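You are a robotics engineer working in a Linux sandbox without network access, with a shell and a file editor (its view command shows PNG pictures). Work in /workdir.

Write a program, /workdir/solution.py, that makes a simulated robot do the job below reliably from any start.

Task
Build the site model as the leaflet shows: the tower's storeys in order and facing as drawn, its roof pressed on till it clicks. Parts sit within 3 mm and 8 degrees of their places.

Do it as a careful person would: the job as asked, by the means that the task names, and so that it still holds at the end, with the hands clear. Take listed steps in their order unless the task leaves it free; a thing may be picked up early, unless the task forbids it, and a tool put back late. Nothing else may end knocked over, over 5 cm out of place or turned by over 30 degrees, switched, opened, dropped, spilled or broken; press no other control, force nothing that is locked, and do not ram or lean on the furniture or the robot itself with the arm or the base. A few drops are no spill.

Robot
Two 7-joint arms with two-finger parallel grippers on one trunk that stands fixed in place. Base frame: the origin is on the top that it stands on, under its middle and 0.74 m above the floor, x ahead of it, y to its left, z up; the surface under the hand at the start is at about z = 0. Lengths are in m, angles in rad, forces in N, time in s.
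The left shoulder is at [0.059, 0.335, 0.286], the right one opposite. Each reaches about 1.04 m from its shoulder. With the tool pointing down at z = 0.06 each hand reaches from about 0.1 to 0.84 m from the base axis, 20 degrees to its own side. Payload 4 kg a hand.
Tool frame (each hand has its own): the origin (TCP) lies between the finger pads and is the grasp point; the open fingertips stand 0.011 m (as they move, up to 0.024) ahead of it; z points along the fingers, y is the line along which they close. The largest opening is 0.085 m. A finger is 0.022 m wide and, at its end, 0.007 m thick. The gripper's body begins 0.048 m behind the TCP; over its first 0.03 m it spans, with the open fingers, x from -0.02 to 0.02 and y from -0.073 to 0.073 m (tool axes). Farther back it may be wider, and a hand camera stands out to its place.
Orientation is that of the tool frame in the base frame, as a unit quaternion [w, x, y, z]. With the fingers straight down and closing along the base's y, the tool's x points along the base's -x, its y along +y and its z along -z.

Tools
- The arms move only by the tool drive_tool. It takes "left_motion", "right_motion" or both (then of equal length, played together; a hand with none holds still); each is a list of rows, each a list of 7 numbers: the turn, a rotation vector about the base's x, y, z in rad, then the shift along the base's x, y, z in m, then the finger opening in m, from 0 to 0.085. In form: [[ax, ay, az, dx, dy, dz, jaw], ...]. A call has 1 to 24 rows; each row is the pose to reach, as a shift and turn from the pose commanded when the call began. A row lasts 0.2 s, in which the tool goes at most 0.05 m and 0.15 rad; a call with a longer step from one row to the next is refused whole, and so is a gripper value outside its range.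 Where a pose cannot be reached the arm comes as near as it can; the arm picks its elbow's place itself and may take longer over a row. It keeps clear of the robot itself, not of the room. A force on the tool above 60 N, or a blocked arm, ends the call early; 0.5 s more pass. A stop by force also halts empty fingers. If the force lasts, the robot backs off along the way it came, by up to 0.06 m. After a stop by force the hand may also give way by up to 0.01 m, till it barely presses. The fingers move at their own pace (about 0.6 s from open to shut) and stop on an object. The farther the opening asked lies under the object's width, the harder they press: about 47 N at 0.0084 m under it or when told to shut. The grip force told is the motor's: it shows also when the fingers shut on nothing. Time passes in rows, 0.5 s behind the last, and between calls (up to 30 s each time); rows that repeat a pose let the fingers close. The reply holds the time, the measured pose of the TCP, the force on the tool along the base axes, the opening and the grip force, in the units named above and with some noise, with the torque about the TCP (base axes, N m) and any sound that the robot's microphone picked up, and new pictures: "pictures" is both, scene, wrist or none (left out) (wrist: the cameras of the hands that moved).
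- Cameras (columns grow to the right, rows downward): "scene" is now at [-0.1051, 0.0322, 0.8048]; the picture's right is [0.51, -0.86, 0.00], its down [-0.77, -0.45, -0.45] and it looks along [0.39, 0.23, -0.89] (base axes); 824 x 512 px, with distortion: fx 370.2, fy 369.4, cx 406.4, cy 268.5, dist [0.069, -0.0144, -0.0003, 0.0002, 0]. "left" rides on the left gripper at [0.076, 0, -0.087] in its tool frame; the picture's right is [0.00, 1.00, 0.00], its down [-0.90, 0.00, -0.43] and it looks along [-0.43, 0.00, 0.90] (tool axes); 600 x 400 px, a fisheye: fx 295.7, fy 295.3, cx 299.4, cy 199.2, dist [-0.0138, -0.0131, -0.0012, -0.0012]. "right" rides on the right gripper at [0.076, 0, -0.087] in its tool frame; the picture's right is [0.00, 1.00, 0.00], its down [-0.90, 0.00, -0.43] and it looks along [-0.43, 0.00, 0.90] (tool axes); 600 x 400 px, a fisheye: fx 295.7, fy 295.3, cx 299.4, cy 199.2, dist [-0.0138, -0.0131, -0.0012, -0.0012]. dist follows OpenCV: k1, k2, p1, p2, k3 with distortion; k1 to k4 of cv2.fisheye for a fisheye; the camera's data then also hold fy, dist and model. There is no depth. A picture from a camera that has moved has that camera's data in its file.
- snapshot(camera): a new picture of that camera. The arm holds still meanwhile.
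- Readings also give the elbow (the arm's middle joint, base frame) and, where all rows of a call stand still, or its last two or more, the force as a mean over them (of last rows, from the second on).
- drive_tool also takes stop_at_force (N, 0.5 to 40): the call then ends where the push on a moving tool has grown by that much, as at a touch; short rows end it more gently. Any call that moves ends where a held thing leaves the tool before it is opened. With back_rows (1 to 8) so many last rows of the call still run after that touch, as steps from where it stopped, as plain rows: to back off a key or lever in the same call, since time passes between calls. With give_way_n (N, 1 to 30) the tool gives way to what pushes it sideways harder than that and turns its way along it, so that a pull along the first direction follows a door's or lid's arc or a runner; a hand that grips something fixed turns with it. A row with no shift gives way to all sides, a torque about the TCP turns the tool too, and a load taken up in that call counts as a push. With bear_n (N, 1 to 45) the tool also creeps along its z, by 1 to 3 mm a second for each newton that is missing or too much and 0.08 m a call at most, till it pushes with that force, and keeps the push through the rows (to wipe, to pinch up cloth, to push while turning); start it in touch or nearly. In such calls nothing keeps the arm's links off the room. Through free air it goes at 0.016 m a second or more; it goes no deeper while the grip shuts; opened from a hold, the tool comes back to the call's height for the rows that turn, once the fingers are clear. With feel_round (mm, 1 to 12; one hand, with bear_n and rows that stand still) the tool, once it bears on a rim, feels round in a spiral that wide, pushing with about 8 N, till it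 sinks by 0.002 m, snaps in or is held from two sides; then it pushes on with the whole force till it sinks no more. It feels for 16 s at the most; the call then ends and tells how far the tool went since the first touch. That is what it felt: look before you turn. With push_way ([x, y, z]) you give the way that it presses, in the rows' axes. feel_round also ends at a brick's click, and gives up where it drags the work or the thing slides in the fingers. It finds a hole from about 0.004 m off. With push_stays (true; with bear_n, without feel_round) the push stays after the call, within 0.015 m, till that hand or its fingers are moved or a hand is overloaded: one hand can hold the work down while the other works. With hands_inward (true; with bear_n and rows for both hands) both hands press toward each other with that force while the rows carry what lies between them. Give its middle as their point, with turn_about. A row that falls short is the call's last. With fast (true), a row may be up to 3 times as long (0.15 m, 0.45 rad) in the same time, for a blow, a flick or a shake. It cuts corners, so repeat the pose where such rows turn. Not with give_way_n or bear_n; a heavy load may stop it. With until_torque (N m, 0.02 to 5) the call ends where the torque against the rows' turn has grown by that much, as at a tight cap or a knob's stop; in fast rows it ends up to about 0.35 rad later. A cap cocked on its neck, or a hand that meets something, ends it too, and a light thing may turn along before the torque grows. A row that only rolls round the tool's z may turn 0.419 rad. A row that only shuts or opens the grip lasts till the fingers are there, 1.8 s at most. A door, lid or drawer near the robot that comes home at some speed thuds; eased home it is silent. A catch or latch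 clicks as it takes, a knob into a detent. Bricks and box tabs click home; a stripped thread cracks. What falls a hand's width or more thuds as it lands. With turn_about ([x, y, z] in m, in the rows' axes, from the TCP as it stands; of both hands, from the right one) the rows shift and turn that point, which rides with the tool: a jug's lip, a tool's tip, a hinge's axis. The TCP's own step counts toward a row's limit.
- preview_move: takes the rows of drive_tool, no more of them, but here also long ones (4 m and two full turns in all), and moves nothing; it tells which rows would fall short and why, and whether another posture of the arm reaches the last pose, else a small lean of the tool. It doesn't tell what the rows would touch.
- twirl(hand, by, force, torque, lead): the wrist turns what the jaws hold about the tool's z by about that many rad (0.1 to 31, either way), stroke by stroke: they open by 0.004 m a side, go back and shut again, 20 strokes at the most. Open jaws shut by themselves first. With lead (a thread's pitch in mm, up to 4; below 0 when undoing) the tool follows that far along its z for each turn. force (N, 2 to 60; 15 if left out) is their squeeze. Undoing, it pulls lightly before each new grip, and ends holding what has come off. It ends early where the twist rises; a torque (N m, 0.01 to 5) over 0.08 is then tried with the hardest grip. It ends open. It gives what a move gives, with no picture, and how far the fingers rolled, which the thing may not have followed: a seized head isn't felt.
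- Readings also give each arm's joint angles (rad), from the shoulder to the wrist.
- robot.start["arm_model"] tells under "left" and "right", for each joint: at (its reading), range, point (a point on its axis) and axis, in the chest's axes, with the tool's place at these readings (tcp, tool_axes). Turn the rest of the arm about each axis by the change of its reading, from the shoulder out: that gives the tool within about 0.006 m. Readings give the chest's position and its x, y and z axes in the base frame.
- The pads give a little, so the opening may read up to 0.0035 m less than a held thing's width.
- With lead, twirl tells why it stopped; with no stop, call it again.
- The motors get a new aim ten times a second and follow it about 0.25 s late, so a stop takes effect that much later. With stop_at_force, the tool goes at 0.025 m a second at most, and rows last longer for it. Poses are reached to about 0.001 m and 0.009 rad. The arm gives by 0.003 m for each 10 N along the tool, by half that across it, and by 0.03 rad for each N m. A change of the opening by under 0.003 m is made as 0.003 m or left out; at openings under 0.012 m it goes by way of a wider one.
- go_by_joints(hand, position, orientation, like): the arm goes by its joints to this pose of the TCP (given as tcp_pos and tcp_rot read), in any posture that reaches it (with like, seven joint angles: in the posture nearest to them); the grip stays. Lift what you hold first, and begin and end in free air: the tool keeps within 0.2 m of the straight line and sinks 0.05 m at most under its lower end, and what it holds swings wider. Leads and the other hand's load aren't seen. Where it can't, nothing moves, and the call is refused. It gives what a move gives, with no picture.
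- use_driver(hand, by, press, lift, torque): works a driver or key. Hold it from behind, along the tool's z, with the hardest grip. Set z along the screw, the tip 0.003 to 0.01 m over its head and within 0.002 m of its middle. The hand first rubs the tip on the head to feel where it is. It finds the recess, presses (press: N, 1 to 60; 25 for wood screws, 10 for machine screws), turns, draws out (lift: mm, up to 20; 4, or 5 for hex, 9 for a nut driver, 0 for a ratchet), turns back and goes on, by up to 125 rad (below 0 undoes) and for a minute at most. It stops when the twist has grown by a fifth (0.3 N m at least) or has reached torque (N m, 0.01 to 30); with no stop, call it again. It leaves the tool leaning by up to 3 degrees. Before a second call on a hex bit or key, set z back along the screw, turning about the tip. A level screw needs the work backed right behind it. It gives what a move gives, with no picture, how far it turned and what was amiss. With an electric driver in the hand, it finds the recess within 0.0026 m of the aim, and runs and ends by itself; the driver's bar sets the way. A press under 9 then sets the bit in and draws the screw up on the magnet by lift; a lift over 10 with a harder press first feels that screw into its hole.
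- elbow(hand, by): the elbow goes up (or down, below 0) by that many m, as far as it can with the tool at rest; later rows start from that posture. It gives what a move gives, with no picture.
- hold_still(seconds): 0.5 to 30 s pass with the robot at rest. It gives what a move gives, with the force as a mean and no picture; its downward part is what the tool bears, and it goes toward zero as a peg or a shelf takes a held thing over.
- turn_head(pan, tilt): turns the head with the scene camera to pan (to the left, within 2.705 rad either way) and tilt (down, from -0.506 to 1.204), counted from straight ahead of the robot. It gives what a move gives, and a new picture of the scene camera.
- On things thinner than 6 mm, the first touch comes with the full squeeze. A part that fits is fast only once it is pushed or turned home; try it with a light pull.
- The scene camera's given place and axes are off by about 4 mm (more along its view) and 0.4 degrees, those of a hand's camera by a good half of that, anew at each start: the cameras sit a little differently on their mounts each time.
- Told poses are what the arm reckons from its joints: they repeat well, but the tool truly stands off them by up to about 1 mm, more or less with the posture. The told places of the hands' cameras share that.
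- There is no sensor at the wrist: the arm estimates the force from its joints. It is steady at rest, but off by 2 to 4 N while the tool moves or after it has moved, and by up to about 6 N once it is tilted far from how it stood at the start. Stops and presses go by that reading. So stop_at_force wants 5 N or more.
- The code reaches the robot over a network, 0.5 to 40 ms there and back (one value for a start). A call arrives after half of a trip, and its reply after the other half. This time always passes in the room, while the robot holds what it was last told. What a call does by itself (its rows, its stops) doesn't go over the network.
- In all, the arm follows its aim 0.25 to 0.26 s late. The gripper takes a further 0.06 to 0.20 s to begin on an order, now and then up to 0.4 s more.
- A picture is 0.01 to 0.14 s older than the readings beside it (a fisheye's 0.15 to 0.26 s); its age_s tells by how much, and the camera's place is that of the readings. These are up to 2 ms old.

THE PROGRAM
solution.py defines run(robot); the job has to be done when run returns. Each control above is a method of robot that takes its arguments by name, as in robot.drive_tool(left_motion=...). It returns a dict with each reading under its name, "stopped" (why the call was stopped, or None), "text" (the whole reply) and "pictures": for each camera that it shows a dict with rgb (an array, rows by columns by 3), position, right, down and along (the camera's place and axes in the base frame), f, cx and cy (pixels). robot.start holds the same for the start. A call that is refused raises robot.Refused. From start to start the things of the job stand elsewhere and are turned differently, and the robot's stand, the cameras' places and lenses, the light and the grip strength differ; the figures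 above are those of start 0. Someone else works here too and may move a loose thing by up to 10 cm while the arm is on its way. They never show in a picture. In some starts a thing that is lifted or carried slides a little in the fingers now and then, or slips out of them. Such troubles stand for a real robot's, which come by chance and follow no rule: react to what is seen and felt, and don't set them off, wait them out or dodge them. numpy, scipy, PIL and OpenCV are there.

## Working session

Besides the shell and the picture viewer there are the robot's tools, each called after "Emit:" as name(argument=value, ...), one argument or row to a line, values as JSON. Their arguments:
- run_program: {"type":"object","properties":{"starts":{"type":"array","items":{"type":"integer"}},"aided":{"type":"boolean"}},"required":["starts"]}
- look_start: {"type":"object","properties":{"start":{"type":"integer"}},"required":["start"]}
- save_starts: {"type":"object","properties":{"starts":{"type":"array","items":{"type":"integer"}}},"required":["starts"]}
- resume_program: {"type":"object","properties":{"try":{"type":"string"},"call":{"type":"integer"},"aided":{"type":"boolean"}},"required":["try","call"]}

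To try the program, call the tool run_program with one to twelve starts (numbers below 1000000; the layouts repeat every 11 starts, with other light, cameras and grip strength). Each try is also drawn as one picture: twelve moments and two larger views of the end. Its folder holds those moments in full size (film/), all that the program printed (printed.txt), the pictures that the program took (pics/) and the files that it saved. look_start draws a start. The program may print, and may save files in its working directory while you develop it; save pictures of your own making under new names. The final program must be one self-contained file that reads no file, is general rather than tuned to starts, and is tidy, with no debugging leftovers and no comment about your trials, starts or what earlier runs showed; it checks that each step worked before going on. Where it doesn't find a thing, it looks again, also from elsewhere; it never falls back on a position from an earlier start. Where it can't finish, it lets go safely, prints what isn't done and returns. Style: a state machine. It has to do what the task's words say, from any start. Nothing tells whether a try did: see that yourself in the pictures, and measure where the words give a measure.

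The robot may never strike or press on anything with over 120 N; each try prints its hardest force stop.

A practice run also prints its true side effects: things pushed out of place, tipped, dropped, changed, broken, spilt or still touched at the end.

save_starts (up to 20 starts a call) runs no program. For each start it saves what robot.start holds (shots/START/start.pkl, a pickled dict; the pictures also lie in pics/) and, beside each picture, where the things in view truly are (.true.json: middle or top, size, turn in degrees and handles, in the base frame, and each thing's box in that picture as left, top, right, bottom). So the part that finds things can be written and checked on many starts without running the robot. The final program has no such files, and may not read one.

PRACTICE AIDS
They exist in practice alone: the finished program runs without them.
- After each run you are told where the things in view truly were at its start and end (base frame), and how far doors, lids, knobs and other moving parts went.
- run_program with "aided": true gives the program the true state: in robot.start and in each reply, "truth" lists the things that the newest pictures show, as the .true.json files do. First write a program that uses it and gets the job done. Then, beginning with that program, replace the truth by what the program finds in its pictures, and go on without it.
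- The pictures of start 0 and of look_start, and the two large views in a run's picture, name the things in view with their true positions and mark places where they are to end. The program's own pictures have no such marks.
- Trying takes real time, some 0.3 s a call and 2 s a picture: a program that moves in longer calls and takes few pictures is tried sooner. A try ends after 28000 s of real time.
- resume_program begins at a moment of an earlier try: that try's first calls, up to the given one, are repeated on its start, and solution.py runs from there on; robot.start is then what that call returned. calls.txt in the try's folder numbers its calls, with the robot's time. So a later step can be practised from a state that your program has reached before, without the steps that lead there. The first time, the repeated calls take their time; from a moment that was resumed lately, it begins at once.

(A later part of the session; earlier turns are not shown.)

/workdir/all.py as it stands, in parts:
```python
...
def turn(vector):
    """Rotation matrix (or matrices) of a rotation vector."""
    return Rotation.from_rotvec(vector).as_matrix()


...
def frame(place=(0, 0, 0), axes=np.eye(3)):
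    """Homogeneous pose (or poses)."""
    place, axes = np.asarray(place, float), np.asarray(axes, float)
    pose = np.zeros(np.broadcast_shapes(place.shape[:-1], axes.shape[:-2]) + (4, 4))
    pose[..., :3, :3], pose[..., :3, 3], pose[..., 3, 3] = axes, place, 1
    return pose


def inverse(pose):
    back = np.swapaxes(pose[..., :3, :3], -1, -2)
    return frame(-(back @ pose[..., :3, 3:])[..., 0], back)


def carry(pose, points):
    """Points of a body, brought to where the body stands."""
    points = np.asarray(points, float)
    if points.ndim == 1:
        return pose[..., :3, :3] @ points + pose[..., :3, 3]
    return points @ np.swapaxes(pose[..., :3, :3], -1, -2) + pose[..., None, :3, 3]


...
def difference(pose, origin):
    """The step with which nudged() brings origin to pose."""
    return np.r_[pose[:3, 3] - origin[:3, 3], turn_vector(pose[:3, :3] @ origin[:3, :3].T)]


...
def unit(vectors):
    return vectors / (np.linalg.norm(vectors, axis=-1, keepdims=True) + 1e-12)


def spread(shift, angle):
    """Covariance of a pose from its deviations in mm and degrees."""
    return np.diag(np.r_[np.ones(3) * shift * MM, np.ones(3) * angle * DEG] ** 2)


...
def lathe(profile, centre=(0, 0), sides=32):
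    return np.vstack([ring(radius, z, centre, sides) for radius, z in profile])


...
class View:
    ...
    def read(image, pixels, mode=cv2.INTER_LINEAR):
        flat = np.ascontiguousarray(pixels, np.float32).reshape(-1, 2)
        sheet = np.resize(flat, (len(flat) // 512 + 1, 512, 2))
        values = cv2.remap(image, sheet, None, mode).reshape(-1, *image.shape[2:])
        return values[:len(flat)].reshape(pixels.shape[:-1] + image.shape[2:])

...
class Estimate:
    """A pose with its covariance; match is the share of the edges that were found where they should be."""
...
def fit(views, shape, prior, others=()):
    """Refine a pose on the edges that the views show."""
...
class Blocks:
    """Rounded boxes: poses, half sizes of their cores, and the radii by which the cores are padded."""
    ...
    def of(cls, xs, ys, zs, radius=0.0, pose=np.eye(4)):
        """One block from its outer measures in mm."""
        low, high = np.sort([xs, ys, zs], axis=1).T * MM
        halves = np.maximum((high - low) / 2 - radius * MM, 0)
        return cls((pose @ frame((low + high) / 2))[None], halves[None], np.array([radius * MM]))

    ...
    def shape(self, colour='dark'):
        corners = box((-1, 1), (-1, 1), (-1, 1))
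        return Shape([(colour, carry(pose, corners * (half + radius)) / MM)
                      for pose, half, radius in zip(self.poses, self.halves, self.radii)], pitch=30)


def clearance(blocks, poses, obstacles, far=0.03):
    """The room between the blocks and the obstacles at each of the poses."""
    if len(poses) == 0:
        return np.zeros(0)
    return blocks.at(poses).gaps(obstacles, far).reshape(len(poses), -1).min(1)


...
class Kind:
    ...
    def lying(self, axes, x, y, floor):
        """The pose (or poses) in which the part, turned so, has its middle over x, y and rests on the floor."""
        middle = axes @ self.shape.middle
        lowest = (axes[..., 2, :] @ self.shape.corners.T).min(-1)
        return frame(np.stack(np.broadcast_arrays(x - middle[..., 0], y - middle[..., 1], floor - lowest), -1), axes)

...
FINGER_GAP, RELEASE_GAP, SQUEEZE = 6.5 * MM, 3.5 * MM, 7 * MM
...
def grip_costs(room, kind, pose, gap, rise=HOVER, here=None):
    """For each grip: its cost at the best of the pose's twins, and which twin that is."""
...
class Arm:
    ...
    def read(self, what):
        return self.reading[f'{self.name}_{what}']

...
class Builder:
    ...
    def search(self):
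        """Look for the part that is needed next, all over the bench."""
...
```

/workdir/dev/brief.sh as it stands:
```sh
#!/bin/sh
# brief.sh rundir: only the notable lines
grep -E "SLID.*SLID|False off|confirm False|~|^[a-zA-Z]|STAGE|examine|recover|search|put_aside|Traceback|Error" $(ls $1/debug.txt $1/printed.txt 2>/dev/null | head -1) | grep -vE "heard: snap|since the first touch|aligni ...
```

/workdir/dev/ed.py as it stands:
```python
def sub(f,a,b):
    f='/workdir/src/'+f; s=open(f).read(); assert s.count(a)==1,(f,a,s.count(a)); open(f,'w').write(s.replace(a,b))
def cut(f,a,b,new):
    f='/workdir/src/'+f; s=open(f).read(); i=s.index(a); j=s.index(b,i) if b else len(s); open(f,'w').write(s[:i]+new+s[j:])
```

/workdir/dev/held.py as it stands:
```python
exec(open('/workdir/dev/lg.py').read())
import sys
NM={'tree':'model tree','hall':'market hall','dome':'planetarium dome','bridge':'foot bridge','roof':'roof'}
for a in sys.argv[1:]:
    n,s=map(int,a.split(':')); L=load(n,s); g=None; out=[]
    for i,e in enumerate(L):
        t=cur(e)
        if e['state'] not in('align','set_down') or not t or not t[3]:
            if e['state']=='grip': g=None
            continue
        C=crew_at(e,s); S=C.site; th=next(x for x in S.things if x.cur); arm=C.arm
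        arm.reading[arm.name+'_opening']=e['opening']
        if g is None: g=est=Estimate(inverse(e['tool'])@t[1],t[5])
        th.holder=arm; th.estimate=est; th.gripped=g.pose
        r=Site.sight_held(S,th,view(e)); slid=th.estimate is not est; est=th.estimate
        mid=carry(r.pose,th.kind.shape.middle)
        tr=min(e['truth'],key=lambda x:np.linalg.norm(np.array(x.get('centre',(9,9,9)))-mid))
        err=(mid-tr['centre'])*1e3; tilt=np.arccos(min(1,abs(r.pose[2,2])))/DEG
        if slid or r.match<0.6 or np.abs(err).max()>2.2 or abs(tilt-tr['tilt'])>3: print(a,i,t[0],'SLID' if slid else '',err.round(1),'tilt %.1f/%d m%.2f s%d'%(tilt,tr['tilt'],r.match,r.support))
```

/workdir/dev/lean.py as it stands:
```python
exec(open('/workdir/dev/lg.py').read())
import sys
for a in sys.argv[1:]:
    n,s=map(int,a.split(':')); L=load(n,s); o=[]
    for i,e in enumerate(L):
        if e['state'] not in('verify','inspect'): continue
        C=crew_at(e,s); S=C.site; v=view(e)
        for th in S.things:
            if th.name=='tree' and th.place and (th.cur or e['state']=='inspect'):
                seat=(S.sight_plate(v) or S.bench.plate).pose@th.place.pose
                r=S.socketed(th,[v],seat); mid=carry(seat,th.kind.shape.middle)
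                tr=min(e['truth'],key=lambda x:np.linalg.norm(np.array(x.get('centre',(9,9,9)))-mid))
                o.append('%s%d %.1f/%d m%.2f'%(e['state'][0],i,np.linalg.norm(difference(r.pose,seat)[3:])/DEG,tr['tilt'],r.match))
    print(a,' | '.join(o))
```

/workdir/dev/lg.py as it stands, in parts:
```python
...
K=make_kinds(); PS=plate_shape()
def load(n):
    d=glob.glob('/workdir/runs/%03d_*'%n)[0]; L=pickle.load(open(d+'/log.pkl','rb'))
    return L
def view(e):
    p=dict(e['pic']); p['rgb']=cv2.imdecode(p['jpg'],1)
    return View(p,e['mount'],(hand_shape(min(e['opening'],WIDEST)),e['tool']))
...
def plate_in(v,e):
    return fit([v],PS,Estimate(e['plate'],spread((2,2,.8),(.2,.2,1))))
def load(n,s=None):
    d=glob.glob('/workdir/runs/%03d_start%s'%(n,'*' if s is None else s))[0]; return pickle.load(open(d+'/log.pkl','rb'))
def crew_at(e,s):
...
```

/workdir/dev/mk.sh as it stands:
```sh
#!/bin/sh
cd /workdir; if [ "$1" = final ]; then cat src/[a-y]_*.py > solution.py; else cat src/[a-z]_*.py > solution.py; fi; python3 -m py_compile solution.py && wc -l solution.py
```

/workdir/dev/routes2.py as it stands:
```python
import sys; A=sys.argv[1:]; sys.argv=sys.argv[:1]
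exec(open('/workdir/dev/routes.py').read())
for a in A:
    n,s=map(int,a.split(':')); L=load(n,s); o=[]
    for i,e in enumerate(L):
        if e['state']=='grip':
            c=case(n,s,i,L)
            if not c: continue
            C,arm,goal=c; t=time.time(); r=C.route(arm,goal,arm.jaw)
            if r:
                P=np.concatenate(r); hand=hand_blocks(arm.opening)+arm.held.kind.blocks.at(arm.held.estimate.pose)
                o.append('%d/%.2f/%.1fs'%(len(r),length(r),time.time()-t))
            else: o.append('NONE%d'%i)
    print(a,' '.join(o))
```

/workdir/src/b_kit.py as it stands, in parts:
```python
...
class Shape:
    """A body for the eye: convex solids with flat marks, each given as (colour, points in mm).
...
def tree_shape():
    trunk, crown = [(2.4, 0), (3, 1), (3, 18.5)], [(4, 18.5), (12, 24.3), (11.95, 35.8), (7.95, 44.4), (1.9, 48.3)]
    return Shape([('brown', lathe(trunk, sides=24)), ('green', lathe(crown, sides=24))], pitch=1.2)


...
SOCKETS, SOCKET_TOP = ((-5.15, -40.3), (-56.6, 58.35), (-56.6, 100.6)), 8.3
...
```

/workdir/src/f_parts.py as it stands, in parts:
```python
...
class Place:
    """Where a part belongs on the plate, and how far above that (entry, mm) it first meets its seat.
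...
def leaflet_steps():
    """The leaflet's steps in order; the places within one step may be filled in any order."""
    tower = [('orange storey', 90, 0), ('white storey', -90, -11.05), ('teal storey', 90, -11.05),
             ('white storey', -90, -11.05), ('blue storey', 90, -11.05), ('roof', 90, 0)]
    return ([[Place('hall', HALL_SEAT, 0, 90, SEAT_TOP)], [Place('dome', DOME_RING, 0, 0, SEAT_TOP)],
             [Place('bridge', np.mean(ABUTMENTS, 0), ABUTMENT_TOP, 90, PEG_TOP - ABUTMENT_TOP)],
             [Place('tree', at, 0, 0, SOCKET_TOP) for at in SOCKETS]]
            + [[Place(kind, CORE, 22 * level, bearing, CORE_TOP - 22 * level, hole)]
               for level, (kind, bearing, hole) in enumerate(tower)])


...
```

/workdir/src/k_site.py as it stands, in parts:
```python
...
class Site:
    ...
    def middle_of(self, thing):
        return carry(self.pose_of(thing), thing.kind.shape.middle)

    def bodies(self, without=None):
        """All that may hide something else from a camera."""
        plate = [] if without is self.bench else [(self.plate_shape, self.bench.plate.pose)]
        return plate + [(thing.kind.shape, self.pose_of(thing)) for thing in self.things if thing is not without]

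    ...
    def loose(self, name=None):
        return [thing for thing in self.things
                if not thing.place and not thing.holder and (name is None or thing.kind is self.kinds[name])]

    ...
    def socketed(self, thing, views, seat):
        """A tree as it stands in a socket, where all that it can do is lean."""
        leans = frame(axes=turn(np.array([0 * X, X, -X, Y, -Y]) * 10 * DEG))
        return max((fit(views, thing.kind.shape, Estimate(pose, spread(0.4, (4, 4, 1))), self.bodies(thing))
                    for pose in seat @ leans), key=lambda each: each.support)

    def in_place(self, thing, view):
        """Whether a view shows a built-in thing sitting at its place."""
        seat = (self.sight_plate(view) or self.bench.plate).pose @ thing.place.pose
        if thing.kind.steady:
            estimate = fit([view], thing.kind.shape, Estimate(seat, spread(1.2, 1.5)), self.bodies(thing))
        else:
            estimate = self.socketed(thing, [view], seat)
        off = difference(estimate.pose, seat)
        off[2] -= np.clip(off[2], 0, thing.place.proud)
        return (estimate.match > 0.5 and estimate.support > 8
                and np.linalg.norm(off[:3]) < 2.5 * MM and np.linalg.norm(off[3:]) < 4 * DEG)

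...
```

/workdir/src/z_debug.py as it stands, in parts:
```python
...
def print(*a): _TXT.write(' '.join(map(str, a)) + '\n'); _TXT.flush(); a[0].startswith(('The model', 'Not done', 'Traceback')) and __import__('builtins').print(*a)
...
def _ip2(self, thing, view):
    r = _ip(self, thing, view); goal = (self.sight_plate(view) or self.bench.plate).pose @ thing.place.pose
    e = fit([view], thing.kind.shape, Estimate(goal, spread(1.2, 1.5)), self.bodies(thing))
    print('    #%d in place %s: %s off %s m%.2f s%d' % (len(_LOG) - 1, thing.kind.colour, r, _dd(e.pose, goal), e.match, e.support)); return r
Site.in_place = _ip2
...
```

Emit:
run_program(
  starts=[138,139,140,141,142],
  aided=true,
)

```text
start 138: the program ran to its end; ended at 503 s after 295 calls; force stops 0; side effects: none; picture: runs/023_start138/film.png
truly, at the start (base frame, m): orange storey block middle [0.411, 0.321, 0.019], turned 178.0 degrees; white storey block middle [0.095, 0.485, 0.011], turned 22.0 degrees; teal storey block middle [0.11, 0.414, 0.011], turned 4.0 degrees; white storey block middle [0.41, 0.469, 0.019], turned -163.0 degrees; blue storey block middle [0.317, 0.642, 0.017], turned 68.0 degrees; market hall middle [0.434, 0.25, 0.027], turned 172.0 degrees; planetarium dome middle [0.457, -0.009, 0.027], turned -17.0 degrees; foot bridge middle [0.43, 0.153, 0.017], turned 56.0 degrees; model tree middle [0.163, 0.359, 0.024], turned 122.0 degrees; model tree middle [0.142, 0.254, 0.024], turned -74.0 degrees; model tree middle [0.188, 0.065, 0.024], turned 13.0 degrees; tower roof middle [0.42, 0.562, 0.025], turned -152.0 degrees; control board leaflet middle [0.622, 0.525, 0.133], turned -90.0 degrees; site model leaflet middle [0.622, 0.075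, 0.133], turned -90.0 degrees; site plate middle [0.286, 0.3, 0.077], turned -90.0 degrees; model kit board middle [0.323, 0.3, 0.009], turned -90.0 degrees
truly, at the end (base frame, m): orange storey block middle [0.308, 0.357, 0.04], turned -90.0 degrees; white storey block middle [0.308, 0.346, 0.106], turned -90.0 degrees; teal storey block middle [0.308, 0.368, 0.084], turned 90.0 degrees; white storey block middle [0.308, 0.346, 0.062], turned -90.0 degrees; blue storey block middle [0.308, 0.368, 0.128], turned 90.0 degrees; market hall middle [0.332, 0.234, 0.048], turned 90.0 degrees; planetarium dome middle [0.243, 0.216, 0.05], turned 91.0 degrees; foot bridge middle [0.241, 0.296, 0.048], turned 90.0 degrees; model tree middle [0.231, 0.358, 0.053], turned 74.0 degrees; model tree middle [0.281, 0.261, 0.053], turned -39.0 degrees; model tree middle [0.23, 0.401, 0.053], turned -105.0 degrees; tower roof middle [0.308, 0.357, 0.157], turned 90.0 degrees
The model is built.

start 139: the program ran to its end; ended at 511 s after 320 calls; force stops 0; side effects: none; picture: runs/023_start139/film.png
truly, at the start (base frame, m): orange storey block middle [0.441, 0.32, 0.019], turned 178.0 degrees; white storey block middle [0.19, 0.561, 0.018], turned -122.0 degrees; teal storey block middle [0.216, 0.454, 0.019], turned 2.0 degrees; white storey block middle [0.299, 0.481, 0.019], turned -90.0 degrees; blue storey block middle [0.436, 0.569, 0.019], turned 111.0 degrees; market hall middle [0.455, 0.15, 0.025], turned -116.0 degrees; planetarium dome middle [0.426, 0.054, 0.029], turned -146.0 degrees; foot bridge middle [0.423, 0.239, 0.017], turned -111.0 degrees; model tree middle [0.124, 0.269, 0.024], turned -84.0 degrees; model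 tree middle [0.122, 0.155, 0.024], turned -6.0 degrees; model tree middle [0.038, 0.204, 0.024], turned -57.0 degrees; tower roof middle [0.363, 0.625, 0.025], turned 25.0 degrees; site model leaflet middle [0.617, 0.083, 0.133], turned -89.0 degrees; control board leaflet middle [0.622, 0.525, 0.133], turned -90.0 degrees; model kit board middle [0.323, 0.3, 0.009], turned -90.0 degrees; site plate middle [0.286, 0.3, 0.077], turned -90.0 degrees
truly, at the end (base frame, m): orange storey block middle [0.308, 0.357, 0.04], turned -90.0 degrees; white storey block middle [0.308, 0.346, 0.106], turned -90.0 degrees; teal storey block middle [0.308, 0.368, 0.084], turned 90.0 degrees; white storey block middle [0.308, 0.346, 0.062], turned -90.0 degrees; blue storey block middle [0.308, 0.368, 0.128], turned 90.0 degrees; market hall middle [0.332, 0.234, 0.048], turned -90.0 degrees; planetarium dome middle [0.242, 0.216, 0.05], turned 90.0 degrees; foot bridge middle [0.241, 0.296, 0.048], turned -90.0 degrees; model tree middle [0.23, 0.358, 0.053], turned -128.0 degrees; model tree middle [0.23, 0.4, 0.053], turned -85.0 degrees; model tree middle [0.282, 0.26, 0.053], turned -26.0 degrees; tower roof middle [0.308, 0.357, 0.157], turned -90.0 degrees
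The model is built.

start 140: the program ran to its end; ended at 587 s after 340 calls; force stops 0; side effects: none; picture: runs/023_start140/film.png
truly, at the start (base frame, m): orange storey block middle [0.43, -0.103, 0.019], turned -92.0 degrees; white storey block middle [0.044, -0.187, 0.011], turned 14.0 degrees; teal storey block middle [0.238, -0.057, 0.019], turned -88.0 degrees; white storey block middle [0.466, -0.175, 0.016], turned -13.0 degrees; blue storey block middle [0.323, -0.049, 0.019], turned 71.0 degrees; market hall middle [0.478, -0.372, 0.019], turned 88.0 degrees; planetarium dome middle [0.354, -0.622, 0.029], turned -109.0 degrees; foot bridge middle [0.414, -0.46, 0.017], turned -156.0 degrees; model tree middle [0.14, -0.312, 0.024], turned -12.0 degrees; model tree middle [0.201, -0.493, 0.032], turned 177.0 degrees; model tree middle [0.277, -0.575, 0.032], turned 73.0 degrees; tower roof middle [0.406, 0.01, 0.025], turned 107.0 degrees; control board leaflet middle [0.622, -0.075, 0.133], turned -90.0 degrees; site model leaflet middle [0.618, -0.557, 0.133], turned -89.0 degrees; site plate middle [0.286, -0.3, 0.077], turned -90.0 degrees; model kit board middle [0.323, -0.3, 0.009], turned -90.0 degrees
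truly, at the end (base frame, m): orange storey block middle [0.308, -0.243, 0.04], turned 90.0 degrees; white storey block middle [0.309, -0.254, 0.106], turned -90.0 degrees; teal storey block middle [0.308, -0.232, 0.084], turned 90.0 degrees; white storey block middle [0.308, -0.254, 0.062], turned -90.0 degrees; blue storey block middle [0.308, -0.232, 0.128], turned 90.0 degrees; market hall middle [0.332, -0.366, 0.048], turned 90.0 degrees; planetarium dome middle [0.243, -0.384, 0.05], turned -151.0 degrees; foot bridge middle [0.241, -0.304, 0.048], turned 90.0 degrees; model tree middle [0.281, -0.34, 0.053], turned 115.0 degrees; model tree middle [0.23, -0.242, 0.053], turned -122.0 degrees; model tree middle [0.231, -0.2, 0.053], turned 58.0 degrees; tower roof middle [0.308, -0.243, 0.157], turned 90.0 degrees
The model is built.

start 141: the program ran to its end; ended at 504 s after 305 calls; force stops 0; side effects: none; picture: runs/023_start141/film.png
truly, at the start (base frame, m): orange storey block middle [0.388, -0.082, 0.019], turned -73.0 degrees; white storey block middle [0.118, -0.213, 0.011], turned -83.0 degrees; teal storey block middle [0.227, -0.119, 0.019], turned -90.0 degrees; white storey block middle [0.466, -0.207, 0.016], turned -69.0 degrees; blue storey block middle [0.302, -0.039, 0.019], turned 173.0 degrees; market hall middle [0.359, -0.512, 0.027], turned 155.0 degrees; planetarium dome middle [0.285, -0.601, 0.029], turned -47.0 degrees; foot bridge middle [0.447, -0.405, 0.017], turned 98.0 degrees; model tree middle [0.117, -0.394, 0.024], turned -21.0 degrees; model tree middle [0.15, -0.323, 0.024], turned 111.0 degrees; model tree middle [0.269, -0.52, 0.032], turned 107.0 degrees; tower roof middle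 [0.401, 0.006, 0.025], turned 100.0 degrees; site model leaflet middle [0.615, -0.547, 0.133], turned -89.0 degrees; site plate middle [0.286, -0.3, 0.077], turned -90.0 degrees; model kit board middle [0.323, -0.3, 0.009], turned -90.0 degrees; control board leaflet middle [0.622, -0.075, 0.133], turned -90.0 degrees
truly, at the end (base frame, m): orange storey block middle [0.309, -0.244, 0.04], turned 90.0 degrees; white storey block middle [0.308, -0.255, 0.106], turned -90.0 degrees; teal storey block middle [0.308, -0.233, 0.084], turned 90.0 degrees; white storey block middle [0.308, -0.255, 0.062], turned -91.0 degrees; blue storey block middle [0.308, -0.232, 0.128], turned 90.0 degrees; market hall middle [0.332, -0.367, 0.048], turned -90.0 degrees; planetarium dome middle [0.243, -0.385, 0.05], turned -90.0 degrees; foot bridge middle [0.241, -0.305, 0.048], turned 90.0 degrees; model tree middle [0.23, -0.2, 0.053], turned 117.0 degrees; model tree middle [0.281, -0.341, 0.053], turned -122.0 degrees; model tree middle [0.23, -0.242, 0.053], turned -175.0 degrees; tower roof middle [0.308, -0.244, 0.157], turned 90.0 degrees
The model is built.

start 142: the program ran to its end; ended at 510 s after 296 calls; force stops 0; side effects: none; picture: runs/023_start142/film.png
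truly, at the start (base frame, m): orange storey block middle [0.371, -0.177, 0.019], turned -149.0 degrees; white storey block middle [0.089, -0.189, 0.011], turned 123.0 degrees; teal storey block middle [0.036, -0.115, 0.011], turned -179.0 degrees; white storey block middle [0.384, -0.28, 0.019], turned -65.0 degrees; blue storey block middle [0.222, -0.036, 0.019], turned 27.0 degrees; market hall middle [0.262, -0.548, 0.027], turned 124.0 degrees; planetarium dome middle [0.235, -0.693, 0.026], turned 17.0 degrees; foot bridge middle [0.406, -0.544, 0.015], turned -9.0 degrees; model tree middle [0.107, -0.262, 0.024], turned 100.0 degrees; model tree middle [0.196, -0.552, 0.032], turned -135.0 degrees; model tree middle [0.212, -0.624, 0.032], turned 170.0 degrees; tower roof middle [0.317, -0.028, 0.025], turned -123.0 degrees; control board leaflet middle [0.572, -0.125, 0.133], turned -90.0 degrees; site model leaflet middle [0.556, -0.581, 0.133], turned -90.0 degrees; site plate middle [0.236, -0.35, 0.077], turned -90.0 degrees; model kit board middle [0.273, -0.35, 0.009], turned -90.0 degrees
truly, at the end (base frame, m): orange storey block middle [0.258, -0.293, 0.04], turned 90.0 degrees; white storey block middle [0.258, -0.304, 0.106], turned -90.0 degrees; teal storey block middle [0.259, -0.283, 0.084], turned 90.0 degrees; white storey block middle [0.258, -0.305, 0.062], turned -90.0 degrees; blue storey block middle [0.259, -0.282, 0.128], turned 90.0 degrees; market hall middle [0.282, -0.417, 0.048], turned 90.0 degrees; planetarium dome middle [0.193, -0.435, 0.05], turned -60.0 degrees; foot bridge middle [0.191, -0.355, 0.048], turned -90.0 degrees; model tree middle [0.232, -0.391, 0.053], turned 87.0 degrees; model tree middle [0.181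, -0.292, 0.053], turned -84.0 degrees; model tree middle [0.18, -0.25, 0.053], turned -177.0 degrees; tower roof middle [0.258, -0.293, 0.157], turned -90.0 degrees; drop off tray middle [0.458, 0.27, 0.03], turned -90.0 degrees
The model is built.
```

```bash
cd /workdir
for s in 138 139 140 141 142; do echo "== $s"; sh dev/brief.sh runs/023_start$s 170; done; python3 dev/blocks.py 023 | grep -E "bloc"; python3 dev/blocks.py 023 | grep seat | awk '{a+=$8;d+=$12;t+=$16;n++} END{print n,a/n,d/n,t/n}'; grep -h "in place green" runs/023*/debug.txt | sed 's/.*off//' | tr -d '[]' | awk '{printf "%.1f ", sqrt($4*$4+$5*$5+$6*$6)}'
```

```text
== 138
[238.4] choose (cpu 1.6) >>> orange right cost 8.1 w58 tilt -15 STAGE [0.34 0.07 0.01] at [412. 321.  19.] up 1.00
[334.0] choose (cpu 1.2) >>> teal left cost 9.1 w58 tilt 45 STAGE [0.34 0.07 0.01] at [111. 415.  11.] up 1.00
    SLID inhand [ 1.08  0.02  3.25  0.02 -1.84 -0.12] m0.95 SLID
The model is built.
== 139
      ~ stopped in row 6 (right hand): the held thing left the tool; the commanded pose is now the measured one
carry_over: the part slipped out of the fingers
[166.7] recover (cpu 0.5) lacking []
      ~ stopped in row 5 (right hand): the held thing left the tool; the commanded pose is now the measured one
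carry_over: the part slipped out of the fingers
[313.1] recover (cpu 0.4) lacking []
[347.8] choose (cpu 1.3) >>> teal right cost 7.7 w58 tilt -22 STAGE [0.34 0.07 0.01] at [217. 455.  20.] up 1.00
The model is built.
== 140
[ 42.3] choose (cpu 1.6) >>> yellow right cost 6.1 w58 tilt -7 STAGE [ 0.22  0.07 -0.  ] at [ 480. -372.   18.] up 1.00
[ 56.1] choose (cpu 1.3) >>> yellow right cost 5.9 w58 tilt -22 STAGE [ 0.22  0.07 -0.  ] at [ 478. -372.   19.] up 0.96
    SLID inhand [ 3.63 -0.5   0.43 -0.07 13.77 -0.16] m0.89 SLID
[128.8] choose (cpu 1.0) >>> pink right cost 8.9 w18 tilt 0 STAGE [ 0.22  0.07 -0.  ] at [ 415. -460.   17.] up 1.00
    SLID inhand [-1.83  0.75  2.17  0.25 -1.93 -0.08] m0.90 SLID
    #51 in place green: False off [-0.67 -0.09 -2.05 -0.3  -0.68  0.03] m0.68 s22
The model is built.
== 141
    #51 in place green: False off [-0.1   0.5  -1.76 -0.29 -0.35 -0.1 ] m0.81 s33
      ~ stopped in row 5 (right hand): the held thing left the tool; the commanded pose is now the measured one
grip: the part slipped out of the fingers
[288.9] recover (cpu 0.6) lacking []
The model is built.
== 142
[ 96.7] choose (cpu 0.6) >>> pink right cost 13.9 w18 tilt -15 STAGE [ 0.28 -0.11  0.01] at [ 406. -542.   16.] up 0.98
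    #28 confirm False [-0.04  0.02  0.11 -0.02 -0.02  0.02] m0.00 c-0.99
grip: the part is not between the fingers
[158.4] recover (cpu 1.5) lacking []
The model is built.
023_start139 42 r bloc pitch -22 tool 0.6 1.0 7.5 seen 0.6 0.7 7.7 true 2.2 0.3 tilt 1 
023_start140 47 l bloc pitch -22 tool 0.3 0.3 7.3 seen 0.5 0.4 7.7 true 1.5 -0.3 tilt 1 
023_start140 49 l bloc pitch -21 tool 0.4 0.1 7.2 seen -0.0 -1.1 7.5 true 1.5 -1.7 tilt 1 felt -0.0 1.3 -1.8
023_start141 40 r bloc pitch -37 tool 0.8 -0.2 7.6 seen 0.9 -0.3 7.7 true 1.6 -0.6 tilt 0 
023_start141 48 r bloc pitch -44 tool 0.7 0.2 7.8 seen 0.3 0.2 7.7 true 0.4 -0.6 tilt 1 
15 -0.206667 -0.246667 0.386667
0.2 1.0 0.4 0.6 0.4 0.9 0.5 0.4 0.5 0.8 0.4 0.3 0.7 0.1 0.4 0.2 0.5 0.2 0.9 0.7 0.5 0.5 0.6 0.1 0.4 0.1 0.5 0.3 0.1 0.5 0.2 0.8 
```

```bash
cd /workdir && cat > /tmp/t.py <<'E'
exec(open('/workdir/dev/lg.py').read())
D=pickle.load(open('/tmp/trees.pkl','rb'))
V=[view(e) for e in D]
def mk(trunk,crown): return Shape([('brown', lathe(trunk, sides=24)), ('green', lathe(crown, sides=24))], pitch=1.2)
for name,sh in (('now',K['tree'].shape),('a',mk([(2.3,0),(2.85,0.8),(2.85,18.4)],[(4,18.4),(11.75,24.1),(11.75,35.6),(7.8,44.1),(1.8,48)])),('b',mk([(2.2,0),(2.8,0.8),(2.8,18.4)],[(3.8,18.4),(11.65,24.1),(11.65,35.4),(7.7,43.9),(1.7,47.8)]))):
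    R={}
    for e,v in zip(D,V):
        pose=frame(np.array(e['tr']['centre'])-(0,0,0.024)); h=unit((v.eye-pose[:3,3])*(1,1,0))
        r=fit([v],sh,Estimate(pose,spread((1.5,1.5,1.5),(0.5,0.5,3)))); d=difference(r.pose,pose)*1e3
        R.setdefault(e['state'],[]).append((d[:3]@h,d[2],r.match))
    print(name,*['%s %s'%(k,np.mean(R[k],0)) for k in R])
R=[]
for e,v in zip(D,V):
    if e['state']=='align':
        p=plate_in(v,e).pose; h=unit((v.eye-np.array(e['tr']['centre']))*(1,1,0)); c=min(((0.286,0.3),(0.286,-0.3),(0.286,-0.2),(0.236,-0.35)),key=lambda c:np.linalg.norm(p[:2,3]-c))
        d=(p[:3,3]-(*c,0.0282))*1e3; R.append((d@h,d[2]))
print('plate',np.mean(R,0),np.std(R,0))
E
python3 /tmp/t.py
```

```text
now reach [-0.59 -0.85  0.9 ] grip [-0.66 -0.34  0.78] align [-0.51 -0.03  0.77] verify [-0.79 -0.84  0.72]
a reach [-0.13 -0.34  0.91] grip [-0.08  0.11  0.79] align [0.05 0.41 0.77] verify [-0.36 -0.42  0.74]
b reach [0.22 0.03 0.91] grip [0.41 0.41 0.79] align [0.51 0.71 0.77] verify [-0.04 -0.12  0.74]
plate [-0.31  0.7 ] [0.89 0.62]
```

```bash
cd /workdir && python3 - <<'E'
import re,glob,numpy as np
R={};S={}
for f in glob.glob('runs/02[23]_*/debug.txt'):
    k=None
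    for l in open(f):
        m=re.search(r'>>> (\w+)',l)
        if m: k=m.group(1)
        m=re.search(r'seated: \[([^\]]*)\].*seen \[([^\]]*)\]',l)
        if m: R.setdefault(k,[]).append((float(m.group(1).split()[2]),float(m.group(2).split()[2])))
        m=re.search(r'in place (\w+): True off \[([^\]]*)\]',l)
        if m: S.setdefault(m.group(1),[]).append(float(m.group(2).split()[2]))
for k in R: print(k,len(R[k]),np.mean(R[k],0).round(2),np.std(R[k],0).round(2),'inplace z %.2f sd %.2f'%(np.mean(S[k]),np.std(S[k])))
E
```

```text
yellow 11 [0.12 0.57] [0.66 0.83] inplace z -0.14 sd 0.52
purple 11 [0.28 0.03] [0.39 0.92] inplace z 0.13 sd 0.27
pink 11 [0.72 1.01] [0.69 0.6 ] inplace z 0.51 sd 0.42
green 33 [-0.86 -1.  ] [0.54 0.46] inplace z -0.61 sd 0.58
orange 11 [ 0.53 -0.11] [0.6  0.34] inplace z 0.10 sd 0.36
white 22 [0.41 0.14] [0.35 0.37] inplace z 0.60 sd 0.29
teal 11 [0.7  0.35] [0.92 0.7 ] inplace z 0.21 sd 0.45
blue 11 [0.23 0.24] [0.47 0.38] inplace z 0.40 sd 0.25
red 11 [1.76 1.8 ] [0.41 0.39] inplace z 0.57 sd 0.45
```

```bash
cd /workdir && python3 - <<'E'
exec(open('dev/ed.py').read())
sub('b_kit.py',"[(2.4, 0), (3, 1), (3, 18.5)], [(4, 18.5), (12, 24.3), (11.95, 35.8), (7.95, 44.4), (1.9, 48.3)]","[(2.3, 0), (2.85, 0.8), (2.85, 18.4)], [(4, 18.4), (11.75, 24.1), (11.75, 35.6), (7.8, 44.1), (1.8, 48)]")
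sub('f_parts.py',"Place('tree', at, 0, 0, SOCKET_TOP)","Place('tree', at, -0.5, 0, SOCKET_TOP + 0.5)")
sub('k_site.py',"spread(0.4, (4, 4, 1))","spread((0.4, 0.4, 0.7), (4, 4, 1))")
sub('z_debug.py',"    e = fit([view], thing.kind.shape, Estimate(goal, spread(1.2, 1.5)), self.bodies(thing))\n","    e = fit([view], thing.kind.shape, Estimate(goal, spread(1.2, 1.5)), self.bodies(thing)) if thing.kind.steady else self.socketed(thing, [view], goal)\n")
E
sh dev/mk.sh; python3 dev/lean.py 22:132 22:133 22:134 23:140 23:141 20:9 19:21 21:38 | sed -E 's/ m0?\.[0-9]+//g' | cut -c1-200; grep -B6 -A6 "grip: the part slipped" runs/023_start141/debug.txt | cut -c1-160
```

```text
2200 solution.py
22:132 v34 2.2/0 | v42 2.9/0 | v48 1.5/0 | i87 0.4/0 | i87 1.2/0 | i87 1.1/0
22:133 v35 0.7/0 | v46 2.1/0 | v52 0.8/0 | i94 1.9/0 | i94 2.4/0 | i94 0.1/0
22:134 v45 0.8/0 | v51 1.6/0 | v60 0.7/0 | i101 1.3/0 | i101 1.5/0 | i101 1.4/0
23:140 v51 3.0/0 | v52 1.9/0 | v58 2.9/0 | v64 2.4/0 | i103 3.1/0 | i103 1.5/0 | i103 2.6/0
23:141 v35 1.7/0 | v43 0.9/0 | v51 3.1/0 | v52 1.1/0 | i94 1.8/0 | i94 1.4/0 | i94 0.1/0
20:9 v36 1.3/0 | v42 2.7/0 | v50 4.0/0 | i92 1.8/0 | i92 0.8/0 | i92 1.6/0
19:21 v46 2.1/0 | v55 2.8/0 | v67 2.0/0 | i110 3.0/0 | i110 2.7/0 | i110 1.9/0
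21:38 v49 1.7/0 | v55 0.8/0 | v68 4.7/6 | i122 0.7/0 | i122 9.5/12 | i122 0.5/0 | i123 0.0/0 | i123 9.7/12 | i123 0.3/0 | i124 0.8/0 | i124 10.2/12 | i124 1.2/0 | v138 9.6/0 | v139 0.5/0 | v140 10.3/0
    elbow [ 0.8  0.7 -0.5] -> [ 1.1  0.7 -0. ] tool [ 0.  -0.4 -0.2  0.   0.   0. ] F [0.1, 0.8, 2.3] 
    #52 in place green: True off [-0.09  0.38 -0.56 -0.55 -0.04 -0.01] m0.77 s16
[274.4] choose (cpu 0.9) >>> orange right cost 3.7 w58 tilt 22 direct at [387. -82.  20.] up 1.00
[274.4] reach (cpu 0.6) m0.90 c1.00 q [ 0.5  0.6  0.3  2.  -0.8  0.8 -0.9]
    #54 confirm True [-0.07 -0.17  0.28 -0.    0.21  0.09] m0.90 c0.96
      ~ stopped in row 5 (right hand): the held thing left the tool; the commanded pose is now the measured one
grip: the part slipped out of the fingers
    elbow [0.6 0.5 0.4] -> [0.6 0.5 0.4] tool [ 0.  -0.1 -0.4  0.1  0.1  0.1] F [-0.2, 0.4, 0.0] 
[288.9] recover (cpu 0.6) lacking []
[295.0] choose (cpu 0.7) >>> orange right cost 3.8 w58 tilt 22 direct at [387. -88.  19.] up 1.00
    elbow [1.3 0.4 0.6] -> [1.2 0.4 0.4] tool [ 0.5 -1.1 -0.7  0.   0.   0. ] F [1.5, -1.0, 1.6] 
[295.0] reach (cpu 0.7) m0.89 c1.00 q [ 0.3  0.6  0.1  2.  -0.7  0.7 -0.9]
    #57 confirm True [0.09 0.44 0.1  0.14 0.26 0.1 ] m0.90 c0.97
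```

```bash
cd /workdir && sed -i 's/np.linalg.norm(off\[3:\]) < 4 \* DEG)/np.linalg.norm(off[3:]) < 4.5 * DEG)/' src/k_site.py && cat > /tmp/t.py <<'E'
exec(open('/workdir/dev/lg.py').read())
def ok(C,kind,pose,*wo):
    return any(np.isfinite(grip_costs(C.room(a,*wo),kind,pose,RELEASE_GAP)[0]).any() for a in C.arms)
def test(C,kind,pose,th):
    if ok(C,kind,pose,*th): return 'ok'
    mid=carry(pose,kind.shape.middle)
    o=sorted([t for t in C.site.things if t.place and t.name in('hall','dome','bridge','tree')],key=lambda t:np.linalg.norm(C.site.middle_of(t)-mid))
    return [(t.name,ok(C,kind,pose,t,*th)) for t in o[:3]]+[ok(C,kind,pose,*o,*th),(carry(inverse(C.site.bench.plate.pose),mid)*1e3).round()[:2]]
for n,s in ((21,37),(21,38)):
    L=load(n,s); e=L[-1]; C=crew_at(e,s)
    for t in C.site.loose('tree'): print(n,s,test(C,t.kind,t.estimate.pose,[t]))
L=load(21,37); e=L[-1]; C=crew_at(e,37); rnd=np.random.default_rng(0); n=0; kind=K['tree']; th=C.site.loose('tree')
room=C.room(C.arm,*th)
while n<50:
    p=carry(e['plate'],np.r_[rnd.uniform(-.075,.075),rnd.uniform(-.115,.115),0])
    pose=kind.lying(turn(Z*rnd.uniform(0,6.3))@kind.rests[1],p[0],p[1],p[2]+0.001)
    if clearance(Blocks.of((-11,11),(-11,11),(20,46),10)+Blocks.of((-3,3),(-3,3),(0,20),3),pose[None],room.small)[0]<0: continue
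    n+=1; r=test(C,kind,pose,th)
    if r!='ok': print(r)
E
time python3 /tmp/t.py
```

```text
21 37 [('hall', False), ('tree', False), ('dome', False), True, array([ 15., -88.])]
21 38 [('hall', False), ('bridge', False), ('tree', False), False, array([31.,  4.])]
[('tree', True), ('bridge', False), ('tree', False), True, array([-49.,  84.])]
[('bridge', True), ('tree', False), ('tree', False), True, array([-21.,  16.])]
[('tree', False), ('bridge', False), ('tree', False), False, array([-13.,  54.])]
[('tree', True), ('bridge', False), ('hall', False), True, array([  6., -13.])]
[('tree', False), ('hall', False), ('dome', False), True, array([  9., -55.])]
[('bridge', False), ('tree', False), ('tree', False), False, array([12., 24.])]
[('tree', False), ('bridge', False), ('tree', False), False, array([-3., 72.])]
[('tree', False), ('bridge', False), ('tree', False), False, array([23., 95.])]
[('tree', True), ('bridge', False), ('tree', False), True, array([-27.,  68.])]
[('hall', True), ('tree', False), ('bridge', False), True, array([ 52., -17.])]
[('bridge', True), ('tree', False), ('tree', False), True, array([-11.,  20.])]
[('tree', False), ('hall', True), ('bridge', False), True, array([ 38., -14.])]
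real	0m23.458s
user	0m23.839s
sys	0m0.204s
```

```bash
cd /workdir && sed -i 's/^_SLIPS = .*/_SLIPS = 0.45/' src/z_debug.py && sh dev/mk.sh
```

```text
2200 solution.py
```

Emit:
run_program(
  starts=[143,145,147,149,151],
  aided=true,
)

```text
start 143: the program ran to its end; ended at 372 s after 190 calls; force stops 0; side effects: none; picture: runs/024_start143/film.png
truly, at the start (base frame, m): orange storey block middle [0.454, 0.495, 0.018], turned -25.0 degrees; white storey block middle [0.038, 0.484, 0.011], turned 36.0 degrees; teal storey block middle [0.14, 0.466, 0.011], turned -33.0 degrees; white storey block middle [0.292, 0.484, 0.019], turned 8.0 degrees; blue storey block middle [0.358, 0.645, 0.017], turned -61.0 degrees; market hall middle [0.419, 0.177, 0.027], turned 14.0 degrees; planetarium dome middle [0.181, -0.014, 0.026], turned -174.0 degrees; foot bridge middle [0.414, 0.329, 0.017], turned -85.0 degrees; model tree middle [0.218, 0.095, 0.032], turned -82.0 degrees; model tree middle [0.111, 0.169, 0.024], turned 159.0 degrees; model tree middle [0.158, 0.088, 0.024], turned 121.0 degrees; tower roof middle [0.229, 0.621, 0.025], turned 172.0 degrees; site model leaflet middle [0.602, 0.044, 0.133], turned -88.0 degrees; control board leaflet middle [0.622, 0.525, 0.133], turned -90.0 degrees; site plate middle [0.286, 0.3, 0.077], turned -90.0 degrees; model kit board middle [0.323, 0.3, 0.009], turned -90.0 degrees
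truly, at the end (base frame, m): orange storey block middle [0.455, 0.495, 0.018], turned -25.0 degrees; white storey block middle [0.038, 0.484, 0.011], turned 36.0 degrees; teal storey block middle [0.14, 0.466, 0.011], turned -33.0 degrees; white storey block middle [0.292, 0.484, 0.019], turned 8.0 degrees; blue storey block middle [0.358, 0.645, 0.017], turned -61.0 degrees; market hall middle [0.332, 0.234, 0.048], turned -90.0 degrees; planetarium dome middle [0.243, 0.216, 0.05], turned 150.0 degrees; foot bridge middle [0.241, 0.296, 0.048], turned -90.0 degrees; model tree middle [0.122, 0.315, 0.012], turned -59.0 degrees; model tree middle [0.282, 0.26, 0.053], turned -172.0 degrees; model tree middle [0.23, 0.401, 0.053], turned 16.0 degrees; tower roof middle [0.229, 0.621, 0.025], turned 172.0 degrees
Not done: tree, orange storey, white storey, teal storey, white storey, blue storey, roof

start 145: the program ran to its end; ended at 566 s after 259 calls; force stops 0; side effects: none; picture: runs/024_start145/film.png
truly, at the start (base frame, m): orange storey block middle [0.329, -0.168, 0.019], turned -90.0 degrees; white storey block middle [0.23, -0.145, 0.019], turned -47.0 degrees; teal storey block middle [0.01, -0.168, 0.011], turned 127.0 degrees; white storey block middle [0.406, -0.159, 0.017], turned 71.0 degrees; blue storey block middle [0.374, -0.035, 0.019], turned -90.0 degrees; market hall middle [0.376, -0.316, 0.027], turned 3.0 degrees; planetarium dome middle [0.356, -0.636, 0.029], turned -162.0 degrees; foot bridge middle [0.387, -0.392, 0.017], turned 28.0 degrees; model tree middle [0.062, -0.494, 0.024], turned 102.0 degrees; model tree middle [0.17, -0.589, 0.032], turned 141.0 degrees; model tree middle [-0.02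, -0.429, 0.024], turned 134.0 degrees; tower roof middle [0.183, -0.002, 0.021], turned -94.0 degrees; site model leaflet middle [0.559, -0.599, 0.133], turned -86.0 degrees; control board leaflet middle [0.572, -0.125, 0.133], turned -90.0 degrees; site plate middle [0.236, -0.35, 0.077], turned -90.0 degrees; model kit board middle [0.273, -0.35, 0.009], turned -90.0 degrees
truly, at the end (base frame, m): orange storey block middle [0.329, -0.168, 0.019], turned -90.0 degrees; white storey block middle [0.191, -0.086, 0.019], turned -43.0 degrees; teal storey block middle [0.01, -0.168, 0.011], turned 127.0 degrees; white storey block middle [0.407, -0.159, 0.017], turned 71.0 degrees; blue storey block middle [0.374, -0.035, 0.019], turned -90.0 degrees; market hall middle [0.282, -0.416, 0.048], turned -90.0 degrees; planetarium dome middle [0.193, -0.434, 0.05], turned 120.0 degrees; foot bridge middle [0.191, -0.354, 0.048], turned -90.0 degrees; model tree middle [0.03, -0.396, 0.012], turned -43.0 degrees; model tree middle [0.232, -0.303, 0.041], turned -145.0 degrees; model tree middle [0.18, -0.293, 0.053], turned -61.0 degrees; tower roof middle [0.183, -0.002, 0.021], turned -94.0 degrees; drop off tray middle [0.458, 0.27, 0.03], turned -90.0 degrees
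Not done: tree, tree, orange storey, white storey, teal storey, white storey, blue storey, roof

start 147: the program ran to its end; ended at 668 s after 378 calls; force stops 0; side effects: none; picture: runs/024_start147/film.png
truly, at the start (base frame, m): orange storey block middle [0.422, -0.05, 0.019], turned -33.0 degrees; white storey block middle [0.04, -0.117, 0.011], turned -36.0 degrees; teal storey block middle [0.251, -0.006, 0.019], turned 107.0 degrees; white storey block middle [0.44, -0.128, 0.019], turned 2.0 degrees; blue storey block middle [0.463, 0.041, 0.017], turned 126.0 degrees; market hall middle [0.46, -0.269, 0.025], turned 139.0 degrees; planetarium dome middle [0.369, -0.495, 0.029], turned -19.0 degrees; foot bridge middle [0.452, -0.406, 0.016], turned 1.0 degrees; model tree middle [0.118, -0.444, 0.024], turned -146.0 degrees; model tree middle [0.153, -0.24, 0.024], turned -130.0 degrees; model tree middle [0.251, -0.471, 0.032], turned 13.0 degrees; tower roof middle [0.412, 0.14, 0.022], turned 178.0 degrees; control board leaflet middle [0.622, 0.025, 0.133], turned -90.0 degrees; site model leaflet middle [0.622, -0.425, 0.133], turned -90.0 degrees; model kit board middle [0.323, -0.2, 0.009], turned -90.0 degrees; site plate middle [0.286, -0.2, 0.077], turned -90.0 degrees
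truly, at the end (base frame, m): orange storey block middle [0.308, -0.143, 0.04], turned -89.0 degrees; white storey block middle [0.308, -0.154, 0.106], turned -90.0 degrees; teal storey block middle [0.308, -0.133, 0.084], turned 90.0 degrees; white storey block middle [0.308, -0.154, 0.062], turned -90.0 degrees; blue storey block middle [0.308, -0.132, 0.128], turned 90.0 degrees; market hall middle [0.332, -0.266, 0.048], turned -90.0 degrees; planetarium dome middle [0.243, -0.285, 0.05], turned -90.0 degrees; foot bridge middle [0.241, -0.204, 0.048], turned -90.0 degrees; model tree middle [0.28, -0.24, 0.053], turned -79.0 degrees; model tree middle [0.23, -0.142, 0.053], turned -99.0 degrees; model tree middle [0.23, -0.101, 0.053], turned -163.0 degrees; tower roof middle [0.308, -0.143, 0.157], turned 90.0 degrees
The model is built.

start 149: the program ran to its end; ended at 434 s after 252 calls; force stops 0; side effects: sm tree2 on the floor; picture: runs/024_start149/film.png
truly, at the start (base frame, m): orange storey block middle [0.411, 0.321, 0.019], turned 178.0 degrees; white storey block middle [0.095, 0.485, 0.011], turned 22.0 degrees; teal storey block middle [0.11, 0.414, 0.011], turned 4.0 degrees; white storey block middle [0.41, 0.469, 0.019], turned -163.0 degrees; blue storey block middle [0.317, 0.642, 0.017], turned 68.0 degrees; market hall middle [0.434, 0.25, 0.027], turned 172.0 degrees; planetarium dome middle [0.457, -0.009, 0.027], turned -17.0 degrees; foot bridge middle [0.43, 0.153, 0.017], turned 56.0 degrees; model tree middle [0.163, 0.359, 0.024], turned 122.0 degrees; model tree middle [0.142, 0.254, 0.024], turned -74.0 degrees; model tree middle [0.188, 0.065, 0.024], turned 13.0 degrees; tower roof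 middle [0.42, 0.562, 0.025], turned -152.0 degrees; control board leaflet middle [0.622, 0.525, 0.133], turned -90.0 degrees; site model leaflet middle [0.622, 0.075, 0.133], turned -90.0 degrees; site plate middle [0.286, 0.3, 0.077], turned -90.0 degrees; model kit board middle [0.323, 0.3, 0.009], turned -90.0 degrees
truly, at the end (base frame, m): orange storey block middle [0.411, 0.321, 0.019], turned 178.0 degrees; white storey block middle [0.095, 0.485, 0.011], turned 22.0 degrees; teal storey block middle [0.11, 0.414, 0.011], turned 4.0 degrees; white storey block middle [0.41, 0.469, 0.019], turned -163.0 degrees; blue storey block middle [0.317, 0.642, 0.017], turned 68.0 degrees; market hall middle [0.332, 0.234, 0.048], turned 90.0 degrees; planetarium dome middle [0.242, 0.216, 0.05], turned 90.0 degrees; foot bridge middle [0.241, 0.296, 0.048], turned 90.0 degrees; model tree middle [0.23, 0.358, 0.053], turned 76.0 degrees; model tree middle [0.23, 0.401, 0.053], turned -102.0 degrees; tower roof middle [0.42, 0.562, 0.025], turned -152.0 degrees
Not done: tree, orange storey, white storey, teal storey, white storey, blue storey, roof

start 151: the program ran to its end; ended at 929 s after 531 calls; force stops 0; side effects: none; picture: runs/024_start151/film.png
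truly, at the start (base frame, m): orange storey block middle [0.43, -0.103, 0.019], turned -92.0 degrees; white storey block middle [0.044, -0.187, 0.011], turned 14.0 degrees; teal storey block middle [0.238, -0.057, 0.019], turned -88.0 degrees; white storey block middle [0.466, -0.175, 0.016], turned -13.0 degrees; blue storey block middle [0.323, -0.049, 0.019], turned 71.0 degrees; market hall middle [0.478, -0.372, 0.019], turned 88.0 degrees; planetarium dome middle [0.354, -0.622, 0.029], turned -109.0 degrees; foot bridge middle [0.414, -0.46, 0.017], turned -156.0 degrees; model tree middle [0.14, -0.312, 0.024], turned -12.0 degrees; model tree middle [0.201, -0.493, 0.032], turned 177.0 degrees; model tree middle [0.277, -0.575, 0.032], turned 73.0 degrees; tower roof middle [0.406, 0.01, 0.025], turned 107.0 degrees; control board leaflet middle [0.622, -0.075, 0.133], turned -90.0 degrees; site model leaflet middle [0.618, -0.557, 0.133], turned -89.0 degrees; site plate middle [0.286, -0.3, 0.077], turned -90.0 degrees; model kit board middle [0.323, -0.3, 0.009], turned -90.0 degrees
truly, at the end (base frame, m): orange storey block middle [0.308, -0.243, 0.04], turned -90.0 degrees; white storey block middle [0.308, -0.254, 0.106], turned -90.0 degrees; teal storey block middle [0.308, -0.232, 0.084], turned 90.0 degrees; white storey block middle [0.309, -0.254, 0.062], turned -90.0 degrees; blue storey block middle [0.309, -0.232, 0.128], turned 90.0 degrees; market hall middle [0.332, -0.366, 0.048], turned 90.0 degrees; planetarium dome middle [0.243, -0.385, 0.05], turned -179.0 degrees; foot bridge middle [0.241, -0.304, 0.048], turned 90.0 degrees; model tree middle [0.281, -0.34, 0.053], turned 112.0 degrees; model tree middle [0.23, -0.242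, 0.053], turned -99.0 degrees; model tree middle [0.23, -0.201, 0.053], turned 45.0 degrees; tower roof middle [0.308, -0.243, 0.157], turned 90.0 degrees
The model is built.
```

```bash
cd /workdir; for s in 143 145 149; do echo "== $s"; sh dev/brief.sh runs/024_start$s 150 | grep -v "^carry_over: forced" | sed -n '/SLIP of green/,$p' | head -24; done
```

```text
== 143
FORCED SLIP of green at [239. 251. 119.]
[167.6] recover (cpu 0.7) lacking []
[232.9] examine (cpu 1.0) green [122. 316.  11.] up -0.03 m0.65
choose: there is no way to take the tree
[238.7] recover (cpu 0.4) lacking []
[251.1] examine (cpu 1.3) green [121. 315.  11.] up 0.07 m0.59
choose: there is no way to take the tree
[262.7] recover (cpu 0.5) lacking []
[275.5] examine (cpu 1.2) green [120. 315.  11.] up 0.07 m0.56
choose: there is no way to take the tree
[286.4] recover (cpu 0.4) lacking []
[299.0] examine (cpu 1.2) green [112. 316.   2.] up 0.10 m0.73
choose: there is no way to take the tree
[310.0] recover (cpu 0.4) lacking []
[321.4] examine (cpu 0.5) green [121. 317.  11.] up 0.03 m0.66
choose: there is no way to take the tree
[331.5] recover (cpu 0.4) lacking []
[344.3] examine (cpu 1.2) green [112. 316.   2.] up 0.09 m0.74
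choose: there is no way to take the tree
[354.1] recover (cpu 0.5) lacking []
Not done: tree, orange storey, white storey, teal storey, white storey, blue storey, roof
== 145
FORCED SLIP of green at [ 180. -385.  131.]
[235.9] recover (cpu 0.6) lacking ['tree']
      ~ heard: thud / stopped in row 20 (right hand): the held thing left the tool; the commanded pose is now the measured one
carry_over: the part slipped out of the fingers
[309.4] recover (cpu 0.6) lacking []
[316.7] examine (cpu 2.5) green [  30. -396.   11.] up -0.02 m0.83
choose: there is no way to take the tree
[345.6] recover (cpu 0.7) lacking []
[363.5] examine (cpu 2.7) green [  30. -396.   11.] up -0.02 m0.81
choose: there is no way to take the tree
[395.4] recover (cpu 0.7) lacking []
[412.8] examine (cpu 2.6) green [  30. -396.   11.] up -0.02 m0.81
choose: there is no way to take the tree
[443.0] recover (cpu 0.7) lacking []
[460.5] examine (cpu 2.6) green [  30. -396.   11.] up -0.02 m0.82
choose: there is no way to take the tree
[490.5] recover (cpu 0.7) lacking []
[507.6] examine (cpu 3.2) green [  30. -396.   11.] up -0.02 m0.82
choose: there is no way to take the tree
[539.3] recover (cpu 0.7) lacking []
Not done: tree, tree, orange storey, white storey, teal storey, white storey, blue storey, roof
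== 149
FORCED SLIP of green at [282. 260. 119.]
      ~ heard: thud, thud, thud
      ~ heard: thud
[220.0] recover (cpu 0.6) lacking ['tree']
search: the tree is not to be found
[287.4] recover (cpu 0.5) lacking ['tree']
search: the tree is not to be found
[333.7] recover (cpu 0.2) lacking ['tree']
search: the tree is not to be found
[374.8] recover (cpu 0.5) lacking ['tree']
search: the tree is not to be found
[424.7] recover (cpu 0.2) lacking ['tree']
Not done: tree, orange storey, white storey, teal storey, white storey, blue storey, roof
```

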